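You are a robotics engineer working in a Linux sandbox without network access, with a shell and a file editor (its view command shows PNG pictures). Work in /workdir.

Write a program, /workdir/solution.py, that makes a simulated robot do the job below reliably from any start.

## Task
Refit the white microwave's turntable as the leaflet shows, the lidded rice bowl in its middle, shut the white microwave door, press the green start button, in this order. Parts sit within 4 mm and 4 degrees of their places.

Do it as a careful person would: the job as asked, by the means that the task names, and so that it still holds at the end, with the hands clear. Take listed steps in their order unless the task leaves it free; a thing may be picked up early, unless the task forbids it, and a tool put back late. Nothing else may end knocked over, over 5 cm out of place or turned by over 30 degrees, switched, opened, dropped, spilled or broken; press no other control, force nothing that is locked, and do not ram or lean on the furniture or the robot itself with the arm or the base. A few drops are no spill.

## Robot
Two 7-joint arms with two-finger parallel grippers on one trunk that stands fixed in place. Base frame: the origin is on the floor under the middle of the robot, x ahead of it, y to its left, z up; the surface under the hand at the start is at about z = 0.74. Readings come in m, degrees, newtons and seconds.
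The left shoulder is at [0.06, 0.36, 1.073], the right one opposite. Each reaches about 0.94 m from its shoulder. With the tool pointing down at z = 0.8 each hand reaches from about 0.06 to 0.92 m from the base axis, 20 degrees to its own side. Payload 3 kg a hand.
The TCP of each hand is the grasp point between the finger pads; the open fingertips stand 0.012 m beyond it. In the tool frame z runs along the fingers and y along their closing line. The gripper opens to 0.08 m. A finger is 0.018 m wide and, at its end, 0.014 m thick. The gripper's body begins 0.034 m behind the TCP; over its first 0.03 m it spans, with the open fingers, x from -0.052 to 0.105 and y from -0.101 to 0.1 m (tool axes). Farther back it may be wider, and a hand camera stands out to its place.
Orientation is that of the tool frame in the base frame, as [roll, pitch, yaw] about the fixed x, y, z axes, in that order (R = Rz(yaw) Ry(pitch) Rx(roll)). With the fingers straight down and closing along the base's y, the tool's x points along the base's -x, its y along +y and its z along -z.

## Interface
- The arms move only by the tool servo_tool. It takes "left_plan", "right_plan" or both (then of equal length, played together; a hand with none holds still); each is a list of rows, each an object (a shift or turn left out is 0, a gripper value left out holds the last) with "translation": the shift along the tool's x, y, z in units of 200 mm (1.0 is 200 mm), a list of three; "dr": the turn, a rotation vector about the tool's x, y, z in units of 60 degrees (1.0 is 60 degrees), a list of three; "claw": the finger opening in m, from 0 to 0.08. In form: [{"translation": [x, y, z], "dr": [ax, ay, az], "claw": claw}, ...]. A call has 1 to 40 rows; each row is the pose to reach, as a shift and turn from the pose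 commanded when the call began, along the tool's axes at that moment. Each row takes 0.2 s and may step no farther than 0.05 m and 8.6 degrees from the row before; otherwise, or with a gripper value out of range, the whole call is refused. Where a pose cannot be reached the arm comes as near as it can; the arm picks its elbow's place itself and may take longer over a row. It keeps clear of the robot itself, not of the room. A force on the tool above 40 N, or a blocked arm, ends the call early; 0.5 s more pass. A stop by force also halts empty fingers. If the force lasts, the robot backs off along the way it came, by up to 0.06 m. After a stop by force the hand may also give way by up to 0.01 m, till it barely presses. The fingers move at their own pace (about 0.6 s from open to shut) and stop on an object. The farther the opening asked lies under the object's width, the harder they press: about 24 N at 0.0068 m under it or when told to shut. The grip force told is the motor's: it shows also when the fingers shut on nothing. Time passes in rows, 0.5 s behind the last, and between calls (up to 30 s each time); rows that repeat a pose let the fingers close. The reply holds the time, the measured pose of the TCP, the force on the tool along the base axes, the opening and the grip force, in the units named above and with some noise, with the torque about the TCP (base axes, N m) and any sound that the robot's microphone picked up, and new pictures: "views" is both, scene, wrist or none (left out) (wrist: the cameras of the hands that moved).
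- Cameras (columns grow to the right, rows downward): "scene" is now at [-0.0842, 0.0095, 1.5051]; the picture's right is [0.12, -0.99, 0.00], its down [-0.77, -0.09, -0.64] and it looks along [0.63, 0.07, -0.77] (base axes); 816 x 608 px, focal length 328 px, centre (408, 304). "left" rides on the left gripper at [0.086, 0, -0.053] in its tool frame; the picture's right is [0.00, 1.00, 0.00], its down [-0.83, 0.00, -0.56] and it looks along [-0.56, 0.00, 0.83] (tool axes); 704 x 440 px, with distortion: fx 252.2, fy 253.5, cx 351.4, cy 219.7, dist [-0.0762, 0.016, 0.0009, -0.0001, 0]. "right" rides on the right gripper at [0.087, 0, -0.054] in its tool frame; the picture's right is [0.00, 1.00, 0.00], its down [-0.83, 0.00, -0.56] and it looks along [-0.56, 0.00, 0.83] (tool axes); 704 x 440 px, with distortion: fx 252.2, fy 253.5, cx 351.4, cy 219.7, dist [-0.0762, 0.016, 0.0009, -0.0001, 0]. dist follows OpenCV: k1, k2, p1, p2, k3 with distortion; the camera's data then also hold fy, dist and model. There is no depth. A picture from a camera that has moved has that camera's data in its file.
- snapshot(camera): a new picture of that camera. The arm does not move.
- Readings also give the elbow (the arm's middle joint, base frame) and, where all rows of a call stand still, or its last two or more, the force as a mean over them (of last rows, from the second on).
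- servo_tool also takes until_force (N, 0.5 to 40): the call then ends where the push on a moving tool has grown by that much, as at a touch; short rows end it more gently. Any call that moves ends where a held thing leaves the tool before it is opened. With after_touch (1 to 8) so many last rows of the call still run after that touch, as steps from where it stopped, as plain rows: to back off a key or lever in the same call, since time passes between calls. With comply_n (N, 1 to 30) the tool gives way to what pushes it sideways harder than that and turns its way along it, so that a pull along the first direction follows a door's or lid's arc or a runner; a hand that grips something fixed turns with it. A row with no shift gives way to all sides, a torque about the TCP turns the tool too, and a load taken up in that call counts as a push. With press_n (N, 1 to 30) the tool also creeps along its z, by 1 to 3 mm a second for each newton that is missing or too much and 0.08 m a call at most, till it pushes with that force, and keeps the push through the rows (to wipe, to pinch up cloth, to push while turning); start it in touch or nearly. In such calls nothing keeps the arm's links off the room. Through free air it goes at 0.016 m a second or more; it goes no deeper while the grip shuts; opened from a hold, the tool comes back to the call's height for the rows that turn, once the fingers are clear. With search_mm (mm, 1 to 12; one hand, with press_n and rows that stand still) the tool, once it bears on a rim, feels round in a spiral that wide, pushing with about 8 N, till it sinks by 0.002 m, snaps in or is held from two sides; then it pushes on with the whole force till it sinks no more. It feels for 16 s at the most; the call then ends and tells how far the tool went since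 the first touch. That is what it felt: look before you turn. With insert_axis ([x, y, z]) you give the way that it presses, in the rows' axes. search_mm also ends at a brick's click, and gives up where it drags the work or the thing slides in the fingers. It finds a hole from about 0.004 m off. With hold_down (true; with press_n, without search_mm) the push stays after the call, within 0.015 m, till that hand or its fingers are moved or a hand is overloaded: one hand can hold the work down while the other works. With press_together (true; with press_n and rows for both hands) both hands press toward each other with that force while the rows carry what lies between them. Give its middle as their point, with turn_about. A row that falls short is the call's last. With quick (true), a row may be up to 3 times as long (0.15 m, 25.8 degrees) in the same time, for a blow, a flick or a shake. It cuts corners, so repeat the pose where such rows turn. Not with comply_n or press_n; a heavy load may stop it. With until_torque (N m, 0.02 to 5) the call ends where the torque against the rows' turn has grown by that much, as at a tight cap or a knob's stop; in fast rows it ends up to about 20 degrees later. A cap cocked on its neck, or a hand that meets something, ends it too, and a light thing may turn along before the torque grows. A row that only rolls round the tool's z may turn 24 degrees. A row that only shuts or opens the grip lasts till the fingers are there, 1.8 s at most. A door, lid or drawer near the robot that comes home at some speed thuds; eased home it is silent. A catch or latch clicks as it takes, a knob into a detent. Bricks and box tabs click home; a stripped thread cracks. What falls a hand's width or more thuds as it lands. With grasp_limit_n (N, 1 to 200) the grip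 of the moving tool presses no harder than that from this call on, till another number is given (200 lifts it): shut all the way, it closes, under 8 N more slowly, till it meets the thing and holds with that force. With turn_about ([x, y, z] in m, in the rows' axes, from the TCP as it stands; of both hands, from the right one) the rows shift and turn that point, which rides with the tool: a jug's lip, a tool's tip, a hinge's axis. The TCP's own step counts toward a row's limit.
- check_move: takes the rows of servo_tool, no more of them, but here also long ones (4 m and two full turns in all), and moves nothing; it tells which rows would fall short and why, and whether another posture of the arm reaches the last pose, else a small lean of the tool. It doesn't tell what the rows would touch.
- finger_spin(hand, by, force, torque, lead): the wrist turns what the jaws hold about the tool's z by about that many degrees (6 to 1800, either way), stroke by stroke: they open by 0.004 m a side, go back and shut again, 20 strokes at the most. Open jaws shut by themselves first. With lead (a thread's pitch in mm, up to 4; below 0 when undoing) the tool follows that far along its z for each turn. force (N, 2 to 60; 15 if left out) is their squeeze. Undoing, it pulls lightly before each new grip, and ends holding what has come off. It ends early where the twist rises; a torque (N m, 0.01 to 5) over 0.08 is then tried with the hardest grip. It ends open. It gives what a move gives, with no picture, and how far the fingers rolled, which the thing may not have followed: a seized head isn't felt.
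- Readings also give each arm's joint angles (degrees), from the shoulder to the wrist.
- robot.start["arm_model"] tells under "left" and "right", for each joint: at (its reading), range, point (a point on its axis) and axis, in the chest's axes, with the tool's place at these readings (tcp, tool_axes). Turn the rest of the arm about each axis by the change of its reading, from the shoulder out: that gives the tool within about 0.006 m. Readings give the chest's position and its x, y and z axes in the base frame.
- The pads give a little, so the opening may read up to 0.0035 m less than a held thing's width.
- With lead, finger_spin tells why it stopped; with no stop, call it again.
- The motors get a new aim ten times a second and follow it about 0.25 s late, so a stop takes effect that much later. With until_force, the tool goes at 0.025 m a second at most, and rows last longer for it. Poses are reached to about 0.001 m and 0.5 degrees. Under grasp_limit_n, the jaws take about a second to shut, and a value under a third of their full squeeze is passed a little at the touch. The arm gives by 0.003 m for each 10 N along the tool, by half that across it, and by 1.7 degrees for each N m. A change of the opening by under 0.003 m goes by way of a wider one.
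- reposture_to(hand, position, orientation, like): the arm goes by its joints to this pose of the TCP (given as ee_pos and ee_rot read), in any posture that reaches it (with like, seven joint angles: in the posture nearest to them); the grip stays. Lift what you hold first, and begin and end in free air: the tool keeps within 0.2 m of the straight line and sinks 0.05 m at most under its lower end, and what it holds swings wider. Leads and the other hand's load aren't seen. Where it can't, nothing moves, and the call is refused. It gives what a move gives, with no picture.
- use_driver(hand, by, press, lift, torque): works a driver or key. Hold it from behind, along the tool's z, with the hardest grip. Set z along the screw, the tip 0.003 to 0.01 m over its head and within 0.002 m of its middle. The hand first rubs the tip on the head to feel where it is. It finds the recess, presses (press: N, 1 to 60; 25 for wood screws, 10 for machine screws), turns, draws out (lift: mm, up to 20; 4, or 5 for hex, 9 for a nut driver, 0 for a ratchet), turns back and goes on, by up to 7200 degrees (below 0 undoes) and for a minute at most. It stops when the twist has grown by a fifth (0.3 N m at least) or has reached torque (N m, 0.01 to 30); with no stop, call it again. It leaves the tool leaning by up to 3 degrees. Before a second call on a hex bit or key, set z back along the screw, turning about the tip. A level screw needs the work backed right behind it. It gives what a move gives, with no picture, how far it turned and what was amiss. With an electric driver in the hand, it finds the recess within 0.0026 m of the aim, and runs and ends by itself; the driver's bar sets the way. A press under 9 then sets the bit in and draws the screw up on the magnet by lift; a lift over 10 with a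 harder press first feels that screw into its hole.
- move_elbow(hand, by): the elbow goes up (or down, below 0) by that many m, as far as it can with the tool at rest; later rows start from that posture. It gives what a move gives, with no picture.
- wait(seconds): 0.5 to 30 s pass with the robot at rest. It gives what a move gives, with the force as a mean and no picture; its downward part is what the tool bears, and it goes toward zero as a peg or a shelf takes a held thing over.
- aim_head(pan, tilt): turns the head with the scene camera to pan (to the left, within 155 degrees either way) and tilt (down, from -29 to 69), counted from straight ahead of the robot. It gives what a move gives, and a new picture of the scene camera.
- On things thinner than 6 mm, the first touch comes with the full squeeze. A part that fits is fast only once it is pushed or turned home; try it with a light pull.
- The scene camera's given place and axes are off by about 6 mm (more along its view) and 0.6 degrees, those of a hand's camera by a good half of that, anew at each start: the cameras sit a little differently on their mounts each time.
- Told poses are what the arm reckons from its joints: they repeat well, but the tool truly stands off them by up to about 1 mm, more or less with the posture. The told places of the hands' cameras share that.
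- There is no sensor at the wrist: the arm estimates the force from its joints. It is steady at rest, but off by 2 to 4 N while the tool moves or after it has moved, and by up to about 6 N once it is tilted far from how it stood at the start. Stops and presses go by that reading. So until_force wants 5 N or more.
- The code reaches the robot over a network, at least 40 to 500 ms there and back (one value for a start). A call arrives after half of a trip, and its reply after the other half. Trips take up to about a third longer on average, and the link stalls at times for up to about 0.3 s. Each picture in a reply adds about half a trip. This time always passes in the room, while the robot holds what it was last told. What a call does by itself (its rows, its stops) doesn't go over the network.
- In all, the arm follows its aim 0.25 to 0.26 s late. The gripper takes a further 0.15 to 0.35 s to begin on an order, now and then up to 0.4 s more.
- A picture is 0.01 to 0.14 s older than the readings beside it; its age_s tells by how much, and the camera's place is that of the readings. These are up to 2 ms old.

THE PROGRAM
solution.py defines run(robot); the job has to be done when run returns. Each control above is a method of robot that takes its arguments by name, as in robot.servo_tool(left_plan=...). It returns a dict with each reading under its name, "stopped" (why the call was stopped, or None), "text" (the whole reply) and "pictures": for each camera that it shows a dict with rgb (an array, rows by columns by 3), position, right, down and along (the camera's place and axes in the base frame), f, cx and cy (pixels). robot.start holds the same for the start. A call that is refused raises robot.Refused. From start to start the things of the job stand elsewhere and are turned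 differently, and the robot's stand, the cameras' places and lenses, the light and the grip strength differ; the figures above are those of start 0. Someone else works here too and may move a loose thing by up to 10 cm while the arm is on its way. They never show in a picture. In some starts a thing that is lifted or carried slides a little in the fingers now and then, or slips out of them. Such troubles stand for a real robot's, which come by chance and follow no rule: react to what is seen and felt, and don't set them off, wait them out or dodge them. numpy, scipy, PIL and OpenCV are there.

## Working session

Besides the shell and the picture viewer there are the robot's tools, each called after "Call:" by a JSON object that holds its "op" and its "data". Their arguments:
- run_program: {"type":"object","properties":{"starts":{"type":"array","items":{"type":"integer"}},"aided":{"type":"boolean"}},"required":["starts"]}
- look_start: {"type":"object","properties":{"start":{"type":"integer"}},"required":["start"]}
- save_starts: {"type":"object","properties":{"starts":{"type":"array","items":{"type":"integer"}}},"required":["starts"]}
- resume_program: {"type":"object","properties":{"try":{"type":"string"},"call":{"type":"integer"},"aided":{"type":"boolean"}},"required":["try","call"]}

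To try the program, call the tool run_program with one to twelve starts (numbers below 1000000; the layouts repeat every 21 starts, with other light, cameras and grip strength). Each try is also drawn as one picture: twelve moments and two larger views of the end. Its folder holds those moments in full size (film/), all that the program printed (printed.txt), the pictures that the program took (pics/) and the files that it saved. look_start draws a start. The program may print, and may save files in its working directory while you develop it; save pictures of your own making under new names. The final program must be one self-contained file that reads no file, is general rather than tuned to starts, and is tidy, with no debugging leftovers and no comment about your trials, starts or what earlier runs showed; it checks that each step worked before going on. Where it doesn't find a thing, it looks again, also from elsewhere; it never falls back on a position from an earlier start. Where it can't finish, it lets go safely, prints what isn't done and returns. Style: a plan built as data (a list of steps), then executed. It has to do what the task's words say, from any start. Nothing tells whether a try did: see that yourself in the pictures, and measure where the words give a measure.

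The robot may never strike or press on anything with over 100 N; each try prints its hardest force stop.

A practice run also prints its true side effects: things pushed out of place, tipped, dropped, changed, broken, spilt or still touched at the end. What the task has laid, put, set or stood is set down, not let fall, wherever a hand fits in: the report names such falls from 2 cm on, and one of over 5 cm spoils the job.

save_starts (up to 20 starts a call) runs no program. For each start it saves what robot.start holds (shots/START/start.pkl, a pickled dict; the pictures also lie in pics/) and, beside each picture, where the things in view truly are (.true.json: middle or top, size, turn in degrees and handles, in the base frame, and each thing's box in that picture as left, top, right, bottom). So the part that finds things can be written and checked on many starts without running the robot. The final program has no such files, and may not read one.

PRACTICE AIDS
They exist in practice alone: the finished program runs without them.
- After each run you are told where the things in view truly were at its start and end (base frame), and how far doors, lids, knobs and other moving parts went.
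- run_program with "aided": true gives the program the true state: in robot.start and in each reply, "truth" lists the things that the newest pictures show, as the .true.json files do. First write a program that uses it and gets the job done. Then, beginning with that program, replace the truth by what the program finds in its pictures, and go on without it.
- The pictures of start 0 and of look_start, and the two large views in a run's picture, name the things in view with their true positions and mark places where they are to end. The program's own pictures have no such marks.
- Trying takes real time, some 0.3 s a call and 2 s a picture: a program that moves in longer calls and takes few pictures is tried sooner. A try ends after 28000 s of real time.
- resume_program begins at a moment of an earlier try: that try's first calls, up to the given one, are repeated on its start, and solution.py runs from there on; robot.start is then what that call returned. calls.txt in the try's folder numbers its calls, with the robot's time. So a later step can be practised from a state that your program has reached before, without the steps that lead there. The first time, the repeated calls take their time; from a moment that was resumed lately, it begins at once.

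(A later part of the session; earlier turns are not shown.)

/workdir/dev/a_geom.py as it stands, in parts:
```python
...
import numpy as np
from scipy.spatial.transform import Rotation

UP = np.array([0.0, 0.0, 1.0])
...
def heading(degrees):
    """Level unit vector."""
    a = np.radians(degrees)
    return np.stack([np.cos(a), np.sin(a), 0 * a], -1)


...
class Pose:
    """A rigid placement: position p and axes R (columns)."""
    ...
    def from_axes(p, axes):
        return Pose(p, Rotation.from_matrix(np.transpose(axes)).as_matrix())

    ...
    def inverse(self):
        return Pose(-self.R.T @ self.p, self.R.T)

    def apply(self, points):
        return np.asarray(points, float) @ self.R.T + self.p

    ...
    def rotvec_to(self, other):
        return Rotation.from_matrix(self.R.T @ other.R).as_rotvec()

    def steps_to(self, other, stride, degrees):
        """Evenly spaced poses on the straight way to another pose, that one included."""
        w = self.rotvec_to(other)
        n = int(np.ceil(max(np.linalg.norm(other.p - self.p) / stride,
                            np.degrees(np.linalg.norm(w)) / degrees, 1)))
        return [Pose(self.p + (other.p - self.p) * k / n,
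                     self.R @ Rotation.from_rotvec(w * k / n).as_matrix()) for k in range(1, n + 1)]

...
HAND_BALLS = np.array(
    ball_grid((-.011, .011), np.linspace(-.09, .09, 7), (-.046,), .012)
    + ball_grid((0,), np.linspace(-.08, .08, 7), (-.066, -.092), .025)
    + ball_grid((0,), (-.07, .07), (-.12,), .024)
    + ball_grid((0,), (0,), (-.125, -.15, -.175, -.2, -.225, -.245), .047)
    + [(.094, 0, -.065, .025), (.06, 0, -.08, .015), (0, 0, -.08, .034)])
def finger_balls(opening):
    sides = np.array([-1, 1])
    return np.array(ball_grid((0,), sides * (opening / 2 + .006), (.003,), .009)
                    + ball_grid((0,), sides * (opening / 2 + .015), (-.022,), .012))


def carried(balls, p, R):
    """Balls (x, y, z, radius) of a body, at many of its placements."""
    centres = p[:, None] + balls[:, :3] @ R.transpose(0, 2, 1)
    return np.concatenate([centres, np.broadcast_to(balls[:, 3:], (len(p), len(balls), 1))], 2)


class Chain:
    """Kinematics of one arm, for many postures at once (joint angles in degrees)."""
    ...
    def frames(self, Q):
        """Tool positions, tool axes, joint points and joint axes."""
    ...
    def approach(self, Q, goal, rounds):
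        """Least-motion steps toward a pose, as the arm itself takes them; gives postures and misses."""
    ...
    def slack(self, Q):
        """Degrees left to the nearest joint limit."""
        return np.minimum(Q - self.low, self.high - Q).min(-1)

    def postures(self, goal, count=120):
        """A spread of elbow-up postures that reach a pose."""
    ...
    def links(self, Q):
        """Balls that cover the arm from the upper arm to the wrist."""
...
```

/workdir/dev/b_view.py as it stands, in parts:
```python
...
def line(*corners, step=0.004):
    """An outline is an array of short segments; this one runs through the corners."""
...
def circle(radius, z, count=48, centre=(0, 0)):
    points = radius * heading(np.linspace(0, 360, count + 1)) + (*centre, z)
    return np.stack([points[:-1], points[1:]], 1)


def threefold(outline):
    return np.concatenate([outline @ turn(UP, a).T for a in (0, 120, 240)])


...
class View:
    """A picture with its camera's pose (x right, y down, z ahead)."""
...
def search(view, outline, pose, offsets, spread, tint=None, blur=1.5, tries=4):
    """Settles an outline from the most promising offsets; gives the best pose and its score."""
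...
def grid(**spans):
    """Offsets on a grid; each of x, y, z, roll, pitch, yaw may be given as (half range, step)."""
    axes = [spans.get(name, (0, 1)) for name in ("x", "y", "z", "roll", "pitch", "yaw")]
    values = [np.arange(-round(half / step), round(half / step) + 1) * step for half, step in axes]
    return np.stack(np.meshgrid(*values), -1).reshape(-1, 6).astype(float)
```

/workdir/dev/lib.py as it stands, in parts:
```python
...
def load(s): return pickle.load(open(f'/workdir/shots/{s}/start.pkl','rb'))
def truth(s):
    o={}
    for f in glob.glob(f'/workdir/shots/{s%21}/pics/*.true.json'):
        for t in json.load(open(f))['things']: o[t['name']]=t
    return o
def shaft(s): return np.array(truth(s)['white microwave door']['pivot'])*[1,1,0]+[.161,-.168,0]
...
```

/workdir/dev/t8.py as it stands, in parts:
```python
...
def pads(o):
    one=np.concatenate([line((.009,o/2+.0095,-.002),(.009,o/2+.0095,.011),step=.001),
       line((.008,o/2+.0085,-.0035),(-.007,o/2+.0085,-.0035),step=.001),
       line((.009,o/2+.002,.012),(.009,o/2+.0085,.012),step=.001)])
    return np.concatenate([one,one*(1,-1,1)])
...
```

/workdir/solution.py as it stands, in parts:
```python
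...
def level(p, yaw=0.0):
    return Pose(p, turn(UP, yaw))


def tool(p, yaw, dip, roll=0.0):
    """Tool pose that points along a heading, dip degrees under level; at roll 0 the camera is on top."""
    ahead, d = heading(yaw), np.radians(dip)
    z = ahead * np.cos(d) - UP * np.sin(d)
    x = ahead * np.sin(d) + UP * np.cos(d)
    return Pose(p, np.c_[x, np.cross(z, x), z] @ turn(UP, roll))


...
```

View /tmp/a.png

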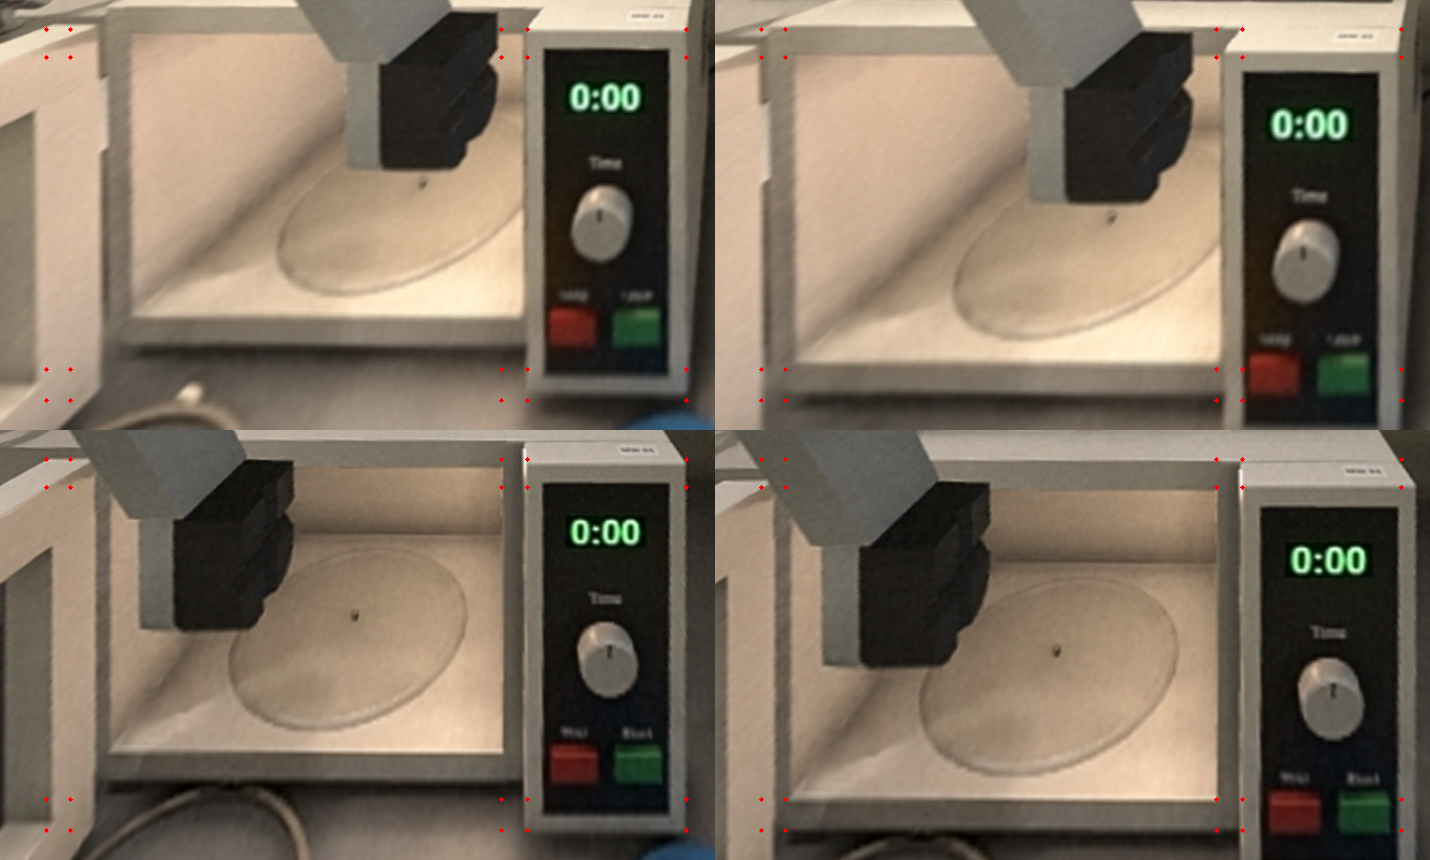

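```bash
cd /workdir/dev; cat > c_things.py <<'E'


# ---------------------------------------------------------------- the things of the job
# The room's frame has its origin on the ground under the drive shaft, with x into the cavity.
# A part's frame has its origin in the middle of its underside, with x along a lobe or a wheel.

COUNTER, FLOOR, CEILING = .74, .782, 1.0
FRONT, PANEL = -.131, -.163
START_BUTTON = np.array([-.169, -.245, .812])
HINGE = np.array([-.161, .168, .89])

FURNITURE = np.array([
    [(FRONT, -.28, .76), (.16, .168, FLOOR)],       # cavity floor
    [(FRONT, -.28, CEILING), (.16, .168, 1.02)],    # roof
    [(FRONT, .151, .76), (.16, .168, 1.02)],        # left wall
    [(FRONT, -.28, .76), (.16, -.151, 1.02)],       # right wall
    [(.135, -.28, .76), (.16, .168, 1.02)],         # back wall
    [(PANEL, -.28, .76), (0, -.169, 1.02)],         # panel
    [(-.17, -.263, .8), (0, -.185, .824)],          # buttons
    [(-.183, -.247, .866), (0, -.199, .914)],       # dial
    [(-.11, -.3, 1.02), (.15, .17, 1.29)],          # leaflet
    [(-.42, -.8, 0), (.5, -.595, 3)],               # side wall of the room
    [(-.4, .23, 0), (.5, 2, .93)],                  # sink unit
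    [(-.385, -.33, 0), (.5, .23, COUNTER)],
    [(-.275, -.6, 0), (.5, 0, COUNTER)]])
OPEN_DOOR = np.array([[(-.498, .136, .76), (-.161, .168, 1.02)], [(-.48, .136, .79), (-.452, .213, .99)]])
SHUT_DOOR = np.array([[(-.163, -.169, .76), (FRONT, .168, 1.02)], [(-.208, -.151, .79), (FRONT, -.123, .99)]])


def upright(x, ys, zs, step=.01):
    """Outline of a rectangle that faces the robot."""
    return line(*[(x, ys[i], zs[k]) for i, k in ((0, 0), (0, 1), (1, 1), (1, 0), (0, 0))], step=step)


PANEL_OUTLINE = upright(PANEL, (-.1795, -.268), (.7705, 1.003))
MICROWAVE_OUTLINE = np.concatenate([PANEL_OUTLINE, upright(FRONT, (-.151, .151), (FLOOR, CEILING), .015)])


def pad_outline(opening):
    """The edges of both finger pads that the hand's camera sees, in the tool frame."""
    y = opening / 2
    pad = np.concatenate([line((.009, y + .0095, -.002), (.009, y + .0095, .011), step=.001),
                          line((.008, y + .0085, -.0035), (-.007, y + .0085, -.0035), step=.001),
                          line((.009, y + .002, .012), (.009, y + .0085, .012), step=.001)])
    return np.concatenate([pad, pad * (1, -1, 1)])


def hoop(radius, z, thickness, count):
    return [(*(radius * heading(a) + UP * z), thickness) for a in np.linspace(0, 360, count, endpoint=False)]


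@dataclass(eq=False)
class Part:
    name: str
    rest: float             # height of its underside where it waits
    seat: float             # and where it belongs
    round: bool             # else it repeats every third of a turn
    balls: np.ndarray
    outline: np.ndarray
    tint: str = None


LOBE = line((.007, -.00475, .012), (.02, -.00475, .012), (.02, .00475, .012), (.007, .00475, .012), step=.002)
COUPLER = Part("drive coupler", COUNTER, FLOOR, False, np.array(hoop(.014, .009, .006, 3)), threefold(LOBE))
RING = Part("roller ring", COUNTER, FLOOR, False, np.array(hoop(.085, .009, .005, 36) + hoop(.091, .01, .006, 3)),
            np.concatenate([circle(.0875, .009), circle(.0815, .009)]))
PLATE = Part("glass turntable", .78, .796, False,
             np.array(hoop(.117, .012, .006, 48) + hoop(.09, .008, .004, 16)), circle(.1225, .013, 72))
BOWL = Part("rice bowl", COUNTER, .8006, True, np.array(hoop(.051, .045, .01, 24) + hoop(.03, .023, .02, 8)),
            circle(.048, .029), "yellow")
LID = Part("lid", COUNTER, .853, True,
           np.array(hoop(.06, .007, .004, 36) + hoop(.035, .009, .005, 12) + [(0, 0, .025, .012)]),
           circle(.064, .003), "blue")
PARTS = (COUPLER, RING, PLATE, BOWL, LID)
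E
cat > d_cell.py <<'E'


# ---------------------------------------------------------------- moving the robot

class Trouble(Exception):
    """A step did not work out."""


class Obstacles:
    """Boxes, upright posts (x, y, top, radius) and balls to keep clear of."""

    def __init__(self, boxes, posts, balls):
        self.boxes, self.posts, self.balls = np.float32(boxes), posts, balls

    def gap(self, balls):
        """Least clearance of each set of balls."""
        centres = np.float32(balls[..., :3]).reshape(-1, 3)
        x, y, z = (np.maximum(self.boxes[:, 0, i, None] - c, c - self.boxes[:, 1, i, None])
                   for i, c in enumerate(centres.T))
        gaps = [outside(x, y, z),
                outside(cdist(self.posts[:, :2], centres[:, :2]) - self.posts[:, 3:],
                        centres[:, 2] - self.posts[:, 2:3]),
                cdist(self.balls[:, :3], centres) - self.balls[:, 3:]]
        return (np.concatenate(gaps).min(0).reshape(balls.shape[:-1]) - balls[..., 3]).min(-1)

    def gap_along(self, balls, poses):
        """Least clearance of a body over some placements."""
        return self.gap(carried(balls, np.array([k.p for k in poses]), np.array([k.R for k in poses]))).min()


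def outside(*excesses):
    """Signed distance to a solid, from how far a point lies beyond it along each of its axes."""
    return np.sqrt(sum(np.maximum(e, 0) ** 2 for e in excesses)) + np.minimum(np.max(excesses, 0), 0)


def dense(way, stride=.02, degrees=6):
    return way[:1] + [pose for a, b in zip(way, way[1:]) for pose in a.steps_to(b, stride, degrees)]


class Cell:
    """The robot, and what it knows of the room."""

    def __init__(self, robot):
        self.robot = robot
        self.readings = dict(robot.start)
        self.places = {}
        self.door = OPEN_DOOR
        self.left, self.right = self.arms = Arm(self, "left"), Arm(self, "right")
        self.stand_at(Pose((0, 0, 0)))

    def stand_at(self, base):
        """Sets where the robot's base is in the room's frame."""
        self.base = base
        chest = base * Pose.from_axes(self.readings["chest position"], self.readings["chest axes"])
        for arm, inward in zip(self.arms, (-1, 1)):
            arm.chain = Chain(self.readings["arm_model"][arm.name], chest, inward)
        self.posts = np.array([(*(arm.chain.points[1] + UP * .06), .1) for arm in self.arms]
                              + [(*base.apply((-.11, 0, 1.6)), .09), (*base.apply((-2, 0, .74)), 2.19)])

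    def call(self, control, **arguments):
        try:
            reply = getattr(self.robot, control)(**arguments)
        except self.robot.Refused as refusal:
            raise Trouble(f"{control} was refused: {refusal}") from None
        self.readings.update(reply)
        return reply

    def obstacles(self, without=(), balls=np.empty((0, 4))):
        parts = [carried(part.balls, place.p[None], place.R[None])[0]
                 for part, place in self.places.items() if part not in without]
        return Obstacles(np.concatenate([FURNITURE, self.door]), self.posts, np.concatenate([balls, *parts]))


class Arm:
    JOINT_WEIGHTS = np.array([1, 1, .8, .8, .5, .4, .25])

    def __init__(self, cell, name):
        self.cell, self.name = cell, name
        self.chain = None
        self.mount_error = Pose((0, 0, 0))
        self.load = None        # the part in the fingers
        self.hold = None        # and its pose in the tool frame

    def read(self, key):
        return np.array(self.cell.readings[f"{self.name}_{key}"], float)

    @property
    def pose(self):
        R = Rotation.from_euler("xyz", self.read("ee_rot"), degrees=True).as_matrix()
        return self.cell.base * Pose(self.read("ee_pos"), R)

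    @property
    def posture(self):
        return self.read("joint angles")

    @property
    def opening(self):
        return float(self.read("opening"))

    @property
    def other(self):
        return self.cell.left if self is self.cell.right else self.cell.right

    def look(self):
        picture = self.cell.call("snapshot", camera=self.name)["pictures"][self.name]
        told = Pose.from_axes(picture["position"], [picture[axis] for axis in ("right", "down", "along")])
        return View(picture, self.pose * self.mount_error * self.pose.inverse() * self.cell.base * told)

    # -- moves of the tool

    def servo(self, poses, claws=None, **options):
        """Plays one row per pose; gives the reason for a stop, if any."""
        origin = self.pose
        for first in range(0, len(poses), 40):
            rows = [{"translation": (origin.inverse().apply(pose.p) / .2).tolist(),
                     "dr": (np.degrees(origin.rotvec_to(pose)) / 60).tolist()} for pose in poses[first:first + 40]]
            if claws is not None:
                for row, claw in zip(rows, np.broadcast_to(claws, len(poses))[first:]):
                    row["claw"] = float(claw)
            stopped = self.cell.call("servo_tool", **{f"{self.name}_plan": rows}, **options)["stopped"]
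            if stopped:
                return stopped
            origin = poses[first + len(rows) - 1]
        return None

    def move(self, *goals, stride=.03, degrees=7, claw=None, **options):
        """Goes through free air on straight lines."""
        stopped = self.servo(dense([self.pose, *goals], stride, degrees)[1:] + [goals[-1]], claw, **options)
        if stopped or np.linalg.norm(self.pose.p - goals[-1].p) > .012:
            raise Trouble(f"the {self.name} arm did not get through: {stopped or 'out of reach'}")

    def touch(self, goal, force=6, stride=.003):
        """Creeps toward a pose; tells whether it met something."""
        return bool(self.servo(self.pose.steps_to(goal, stride, 2), until_force=force))

    def grip(self, opening, force=200):
        self.servo([self.pose] * 3, opening, grasp_limit_n=force)

    # -- planning

    def obstacles(self, without=()):
        other = self.other
        return self.cell.obstacles((*without, self.load), other.balls(other.posture[None])[0])

    def balls(self, Q):
        """Balls that cover the arm, the hand and its load."""
        hand = [HAND_BALLS, finger_balls(self.opening)]
        if self.load:
            hand.append(carried(self.load.balls, self.hold.p[None], self.hold.R[None])[0])
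        return np.concatenate([self.chain.links(Q), carried(np.concatenate(hand), *self.chain.frames(Q)[:2])], 1)

    def follow(self, Q, way, obstacles):
        """Runs postures along a way; gives those that get through and the least room each had."""
        room = np.full(len(Q), np.inf)
        for pose in dense(way):
            if len(Q):
                Q, miss = self.chain.approach(Q, pose, 2)
                room = np.min([room, obstacles.gap(self.chain.links(Q)), .002 * (self.chain.slack(Q) + 1)], 0)
                alive = (room > 0) & (miss < .01)
                Q, room = Q[alive], room[alive]
        return Q, room

    def plan(self, way, obstacles):
        """The best posture to begin a way in, and the least room that the arm has on it."""
        Q, room = self.follow(self.chain.postures(way[-1]), way[::-1], obstacles)
        if not len(Q):
            return None, 0.0
        best = np.argmax(np.minimum(room, .025) - 2e-5 * np.abs(Q - self.posture) @ self.JOINT_WEIGHTS)
        return Q[best], room[best]

    def route(self, goal, seed):
        """Postures that lead to another one, clear of the room (two random trees, then shortcuts)."""
        obstacles, ends = self.obstacles(), np.array([self.posture, goal])
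        end_gaps = obstacles.gap(self.balls(ends)) - .003

        def length(change):
            return np.linalg.norm(change * self.JOINT_WEIGHTS, axis=-1)

        def advance(a, b):
            Q = np.linspace(a, b, int(length(a - b) / 2.5) + 2)
            needed = np.minimum(.03, (end_gaps + .0006 * length(Q[:, None] - ends)).min(1))
            free = obstacles.gap(self.balls(Q)) > needed
            return (b, True) if free.all() else (Q[max(np.argmin(free) - 1, 0)], False)

        random = np.random.default_rng(seed)
        trees = [[[ends[0]]], [[ends[1]]]]
        joined = advance(*ends)[1]
        for k in range(500):
            if joined:
                break
            aim = ends[0] + (ends[1] - ends[0]) * random.random() + (0, -20, 0, 0, 0, 15, 0)
            aim = np.clip(aim + random.normal(size=7) * min(15 + k / 5, 50), self.chain.low + 4, self.chain.high - 4)
            for tree in (trees[k % 2], trees[1 - k % 2]):
                branch = min(tree, key=lambda branch: length(branch[-1] - aim))
                aim, joined = advance(branch[-1], aim)
                tree.append(branch + [aim])
        if not joined:
            raise Trouble(f"the {self.name} arm found no free way")
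        way = trees[0][-1] + trees[1][-1][::-1]
        way = way[:1] + [q for a, b in zip(way, way[1:]) for q in np.linspace(a, b, 5)[1:]]
        stops, i = [], 0
        while i < len(way) - 1:
            k = next(k for k in range(len(way) - 1, i, -1) if k == i + 1 or advance(way[i], way[k])[1])
            stops += list(np.linspace(way[i], way[k], int(length(way[i] - way[k]) / 55) + 2)[1:])
            i = k
        return stops

    def travel(self, goal):
        """Goes by the joints to a posture."""
        for seed in range(5):
            for q in self.route(goal, seed):
                pose = self.cell.base.inverse() * self.chain.pose(q)
                angles = Rotation.from_matrix(pose.R).as_euler("xyz", degrees=True)
                try:
                    reply = self.cell.call("reposture_to", hand=self.name, position=pose.p.tolist(),
                                           orientation=angles.tolist(), like=q.tolist())
                except Trouble:
                    break
                if reply["stopped"]:
                    raise Trouble(f"the {self.name} arm did not get through: {reply['stopped']}")
                if np.abs(self.posture - q).max() > 20:
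                    break
            else:
                return
        raise Trouble(f"the {self.name} arm could not take up its posture")

    def prepare(self, *way, without=()):
        """Goes to the first pose of a way, in a posture in which the arm can follow the rest."""
        posture, _ = self.plan(list(way), self.obstacles(without))
        if posture is None:
            raise Trouble(f"the {self.name} arm has no room for its move")
        self.travel(posture)

    def park(self):
        self.travel(PARKED)


PARKED = np.array([0.0, -45, 0, 125, 0, 100, 0])
E
cat > t10.py <<'E'
from lib import *
class R: start=load(11)
c=Cell(R)
for q in ([0,-45,0,125,0,100,0],[0,-40,0,120,0,100,0],[-20,-45,0,125,0,100,-45],[0,-55,0,125,0,110,-45]):
  for a in c.arms:
    P=a.chain.pose(q); print(q,P.p,P.R[:,2],P.R[:,0],a.chain.links(np.array([q],float))[0,[0,-1]].ravel())
for s in range(21):
    st=load(s); sh=shaft(s); print(s,sh[:2],np.array(st['left_ee_pos'])-sh,np.array(st['right_ee_pos'])-sh,st['left_ee_rot'],st['right_ee_rot'],truth(s)['bowl of lemon rice']['foot_top_z'] if 'bowl of lemon rice' in truth(s) else '')
E
sed -i 's/^from scipy.spatial.transform/from scipy.spatial.distance import cdist\nfrom scipy.spatial.transform/' a_geom.py; python3 t10.py
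```

```text
[0, -45, 0, 125, 0, 100, 0] [0.3469 0.36   1.2958] [ 0.  0. -1.] [-1.      0.0003 -0.    ] [-0.1049  0.31    1.3548  0.065   0.2589  0.3699  1.5027  0.052 ]
[0, -45, 0, 125, 0, 100, 0] [ 0.3467 -0.3601  1.2958] [ 0.     -0.0001 -1.    ] [-1.      0.0003 -0.    ] [-0.1051 -0.41    1.3548  0.065   0.2588 -0.37    1.5027  0.052 ]
[0, -40, 0, 120, 0, 100, 0] [0.3721 0.3599 1.3091] [ 0.  0. -1.] [-1.      0.0003 -0.    ] [-0.0797  0.31    1.3681  0.065   0.2841  0.3699  1.5161  0.052 ]
[0, -40, 0, 120, 0, 100, 0] [ 0.3719 -0.3601  1.3091] [ 0.     -0.0001 -1.    ] [-1.      0.0003 -0.    ] [-0.0799 -0.41    1.3681  0.065   0.284  -0.37    1.5161  0.052 ]
[-20, -45, 0, 125, 0, 100, -45] [0.3297 0.458  1.2958] [ 0.  0. -1.] [-0.9062  0.4228 -0.    ] [-0.0778  0.2566  1.3548  0.065   0.2436  0.4373  1.5027  0.052 ]
[-20, -45, 0, 125, 0, 100, -45] [ 0.3294 -0.4582  1.2958] [-0.     -0.0001 -1.    ] [-0.9064 -0.4224  0.    ] [-0.1122 -0.3505  1.3548  0.065   0.2434 -0.4374  1.5027  0.052 ]
[0, -55, 0, 125, 0, 110, -45] [0.2693 0.3599 1.3238] [ 0.  0. -1.] [-0.7069  0.7073 -0.    ] [-0.1513  0.31    1.3219  0.065   0.1813  0.37    1.5307  0.052 ]
[0, -55, 0, 125, 0, 110, -45] [ 0.2691 -0.3601  1.3237] [ 0.     -0.0001 -1.    ] [-0.7073 -0.7069  0.    ] [-0.1515 -0.41    1.3219  0.065   0.1812 -0.37    1.5307  0.052 ]
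0 [0.731 0.16 ] [-0.1258  0.135   1.1216] [-0.192 -0.342  1.061] [180.0, 0.0, -180.0] [-180.0, 0.0, 179.9] [0.74, 0.795]
1 [0.731 0.16 ] [-0.1257  0.0898  1.1225] [-0.1348 -0.3911  1.1131] [180.0, 0.0, 179.9] [180.0, -0.1, 180.0] [0.74, 0.795]
2 [0.781 0.11 ] [-0.2867  0.1525  1.1168] [-0.2941 -0.2972  1.0368] [-180.0, 0.0, -180.0] [179.9, 0.1, 180.0] [0.74, 0.795]
3 [0.781 0.11 ] [-0.167   0.143   1.0677] [-0.2207 -0.3295  1.0531] [-180.0, 0.0, 180.0] [180.0, -0.1, -180.0] [0.74, 0.795]
4 [0.781 0.11 ] [-0.3172  0.0324  1.0254] [-0.2876 -0.3736  1.0643] [180.0, 0.0, 180.0] [-180.0, 0.0, -180.0] [0.74, 0.795]
5 [0.781 0.06 ] [-0.2101  0.0922  1.0555] [-0.2743 -0.3546  1.1262] [180.0, 0.0, -180.0] [180.0, 0.0, 180.0] [0.74, 0.795]
6 [0.781 0.01 ] [-0.2424  0.1419  1.0639] [-0.2677 -0.3341  1.124 ] [-180.0, 0.1, -180.0] [-180.0, 0.0, -180.0] [0.74, 0.795]
7 [0.731 0.06 ] [-0.2321  0.1304  1.0967] [-0.2404 -0.3186  1.1245] [-180.0, 0.0, -180.0] [179.9, 0.1, -180.0] [0.74, 0.795]
8 [0.731 0.06 ] [-0.2555  0.0356  1.0479] [-0.2138 -0.3624  1.0957] [-180.0, 0.0, -180.0] [180.0, 0.0, 180.0] [0.74, 0.795]
9 [0.731 0.06 ] [-0.2701  0.0909  1.0608] [-0.2288 -0.3207  1.0944] [-179.9, -0.3, -179.7] [180.0, 0.0, -180.0] [0.74, 0.795]
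10 [0.731 0.16 ] [-0.234   0.1073  1.0673] [-0.21   -0.2748  1.0654] [180.0, 0.0, -180.0] [180.0, 0.1, -180.0] [0.74, 0.795]
11 [ 0.781 -0.04 ] [-0.2957  0.0466  1.1257] [-0.3358 -0.3467  1.0367] [180.0, 0.0, -180.0] [180.0, 0.0, -180.0] [0.74, 0.795]
12 [0.681 0.11 ] [-0.1285  0.1558  1.0525] [-0.1503 -0.3607  1.051 ] [-180.0, 0.0, 180.0] [180.0, 0.0, 180.0] [0.74, 0.795]
13 [0.731 0.06 ] [-0.1712  0.0575  1.1014] [-0.1761 -0.331   1.0264] [180.0, 0.0, -180.0] [180.0, 0.0, -180.0] [0.74, 0.795]
14 [ 0.781 -0.04 ] [-0.3741  0.0943  1.1142] [-0.3483 -0.3537  1.1088] [-180.0, 0.0, -180.0] [180.0, 0.0, 180.0] [0.74, 0.795]
15 [0.681 0.11 ] [-0.1604  0.1402  1.0283] [-0.225  -0.2763  1.0265] [180.0, 0.0, -180.0] [-180.0, 0.0, 179.9] [0.74, 0.795]
16 [0.781 0.01 ] [-0.2274  0.1437  1.0914] [-0.2787 -0.3762  1.0826] [179.9, 0.0, 180.0] [-180.0, 0.0, -179.9] [0.74, 0.795]
17 [0.781 0.01 ] [-0.2034  0.1486  1.1242] [-0.3475 -0.305   1.0673] [179.9, -0.1, 179.8] [-180.0, 0.0, 179.9] [0.74, 0.795]
18 [0.781 0.11 ] [-0.2533  0.1344  1.0848] [-0.1927 -0.3624  1.0447] [-180.0, 0.0, 179.9] [179.6, 0.1, 179.9] [0.74, 0.795]
19 [0.781 0.11 ] [-0.2394  0.0532  1.0387] [-0.208  -0.4068  1.0354] [180.0, 0.0, -180.0] [-180.0, 0.0, -180.0] [0.74, 0.795]
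20 [0.681 0.11 ] [-0.2221  0.049   1.0852] [-0.0692 -0.4187  1.1186] [180.0, 0.0, -179.9] [180.0, 0.0, -180.0] [0.74, 0.795]
```

```bash
cd /workdir/dev; mv e[1-5].py x2.py xlib.py t[1-6].py old/ ; cat > e_survey.py <<'E'


# ---------------------------------------------------------------- finding things

def withdraw_hands(cell):
    """Up, straight back and aside: safe before anything is known of the room."""
    for arm in cell.arms:
        here, parked = arm.pose, arm.chain.pose(PARKED)
        high = Pose((*here.p[:2], max(here.p[2], 1.18)), here.R)
        arm.move(high, Pose((parked.p[0], *high.p[1:]), here.R), parked, claw=.08)


def calibrate_camera(arm):
    """Finds how the camera sits on its mount from where it sees the finger pads."""
    arm.mount_error = Pose((0, 0, 0))
    view = arm.look()
    view.camera = arm.pose.inverse() * view.camera
    span = (.012, .001)
    seen, score = search(view, pad_outline(arm.opening), arm.mount_error, grid(x=span, y=span, z=span),
                         (.003, .003, .004, .4, .4, .4), blur=2.0, tries=2)
    if score < .6:
        raise Trouble(f"the {arm.name} camera does not see its fingers")
    arm.mount_error = seen.inverse()


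def find_microwave(cell):
    arm = cell.right
    ahead = Pose((.75, .05, 0))
    for vantage in ((.33, -.2, 1.15), (.3, -.1, 1.2), (.3, -.3, 1.2), (.36, 0, 1.2)):
        arm.move(tool(vantage, 0, 90, 180))
        view = arm.look()
        room, score = search(view, MICROWAVE_OUTLINE, ahead, grid(x=(.18, .005), y=(.25, .006), yaw=(8, 4)),
                             (.01, .01, .0003, 0, 0, 2), blur=2.0)
        print("microwave", room.p, room.yaw, score)
        if score > .45:
            cell.stand_at(room.inverse())
            return
    raise Trouble("the microwave was not found")
E
cat > z_dev.py <<'E'


import pickle, time, traceback, base64, sys
np.set_printoptions(precision=4, suppress=True, linewidth=200)
META = []; TRUTH = {}; NCALL = [0]; VERBOSE = [True]
_call, _look = Cell.call, Arm.look
def call(self, control, **kw):
    NCALL[0] += 1
    try:
        rep = _call(self, control, **kw)
    except Trouble as t:
        print('  #%d REFUSED' % NCALL[0], t); raise
    for t in rep.get('truth') or []: TRUTH[t['name']] = dict(t, call=NCALL[0])
    h = kw.get('hand') or ('left' if 'left_plan' in kw else 'right' if 'right_plan' in kw else None)
    if h:
        a = getattr(self, h); P = a.pose; z = P.R[:, 2]
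        extra = {k: v for k, v in rep.items() if not k.startswith(('left_', 'right_', 'chest', 'head')) and k not in ('t', 'text', 'pictures', 'truth', 'taken') and v}
        print('  #%d %s %s t%.0f' % (NCALL[0], h[0], control[:4], rep['t']), P.p, 'h%.0f d%.0f' % (np.degrees(np.arctan2(z[1], z[0])), np.degrees(np.arcsin(-z[2]))),
              'F', a.read('wrist_force').round(1), 'o%.4f g%.0f' % (a.opening, a.read('grip_force')), 'q', a.posture.round().astype(int).tolist(),
              ('off %.0f' % np.abs(a.posture - kw['like']).max()) if 'like' in kw else '', extra or '')
    return rep
def look(self):
    v = _look(self); c = self.cell
    META.append(dict(call=NCALL[0], hand=self.name, camera=(v.camera.p, v.camera.R), base=(c.base.p, c.base.R), tool=(self.pose.p, self.pose.R), opening=self.opening,
                     by=[sys._getframe(k).f_code.co_name for k in (1, 2)], load=self.load and self.load.name, hold=self.load and (self.hold.p, self.hold.R),
                     truth={k: t for k, t in TRUTH.items() if t['call'] == NCALL[0]}))
    pickle.dump(META, open('meta.pkl', 'wb'))
    return v
Cell.call, Arm.look = call, look
NAMES = {COUPLER: ('drive coupler', .006), RING: ('roller ring', .007), PLATE: ('small glass turntable', .004), BOWL: ('bowl of lemon rice', .0275), LID: ('splatter lid', .018)}
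def true_pose(cell, part):
    n, h = NAMES[part]; t = TRUTH[n]; yaw = t['yaw'] + 90
    off = {COUPLER: .004, RING: .004}.get(part, 0)
    return cell.base * level(np.array(t['centre']) - UP * h - off * heading(yaw), yaw)
def save_state(cell, tag):
    pr = lambda P: P and (P.p, P.R)
    st = dict(call=NCALL[0], readings={k: v for k, v in cell.readings.items() if k not in ('pictures', 'text', 'truth')}, base=pr(cell.base), truth=TRUTH,
              places={p.name: pr(P) for p, P in cell.places.items()}, arms=[(pr(a.mount_error), a.load and a.load.name, pr(a.hold)) for a in cell.arms])
    pickle.dump(st, open('state_%s.pkl' % tag, 'wb')); print('STATE', tag, 'call', NCALL[0], 't', cell.readings['t'])
def make_cell(robot):
    for t in robot.start.get('truth') or []: TRUTH[t['name']] = dict(t, call=0)
    if not STATE: return Cell(robot)
    st = pickle.loads(base64.b64decode(STATE)); TRUTH.update(st['truth']); NCALL[0] = st['call']
    class R: start = st['readings']
    cell = Cell(R); cell.robot = robot; cell.stand_at(Pose(*st['base'])); by = {p.name: p for p in PARTS}
    cell.places = {by[n]: Pose(*P) for n, P in st['places'].items()}
    for a, (m, l, h) in zip(cell.arms, st['arms']): a.mount_error, a.load, a.hold = Pose(*m), by.get(l), h and Pose(*h)
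    return cell
E
cat > mk.sh <<'E'
#!/bin/bash
# mk.sh experiment.py [state.pkl]
cd /workdir/dev; cat [a-h]_*.py z_dev.py $1 > ../solution.py
if [ -n "$2" ]; then echo "STATE='$(base64 -w0 ../runs/$2)'" >> ../solution.py; else echo "STATE=None" >> ../solution.py; fi
python3 -c "exec(open('../solution.py').read())"
E
cat > x1.py <<'E'
def run(robot):
    cell=make_cell(robot)
    withdraw_hands(cell)
    for a in cell.arms:
        calibrate_camera(a); print(a.mount_error.p)
        a.grip(.01); a.look(); a.grip(.08)
    find_microwave(cell)
    for p in PARTS: cell.places[p]=true_pose(cell,p)
    for a in cell.arms[::-1]:
        poses=[tool((-.13,0,.86),0,20),tool((-.01,0,.815),0,30),tool((-.08,0,.83),25 if a.name=='right' else -15,30),tool((-.25,-.05,.95),0,10)]
        poses+=[tool(cell.places[PLATE].p+(-.07,.0,.13),-20,45)]
        if a.name=='right':
            poses+=[tool(cell.places[LID].p+(-.05,0,.06),0,35),tool(cell.places[BOWL].p+(-.03,0,.1),10,40),tool(cell.places[RING].p*(1,0,1)+(-.03,0,.1),10,45),
              tool(np.minimum(cell.places[COUPLER].p+(-.01,0,.06),(-.2,.01,2)),0,40)]
        for P in poses:
            try: a.prepare(P); a.look()
            except Trouble as t: print('TROUBLE',t)
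        a.park()
E
./mk.sh x1.py
```

```text
(no output)
```

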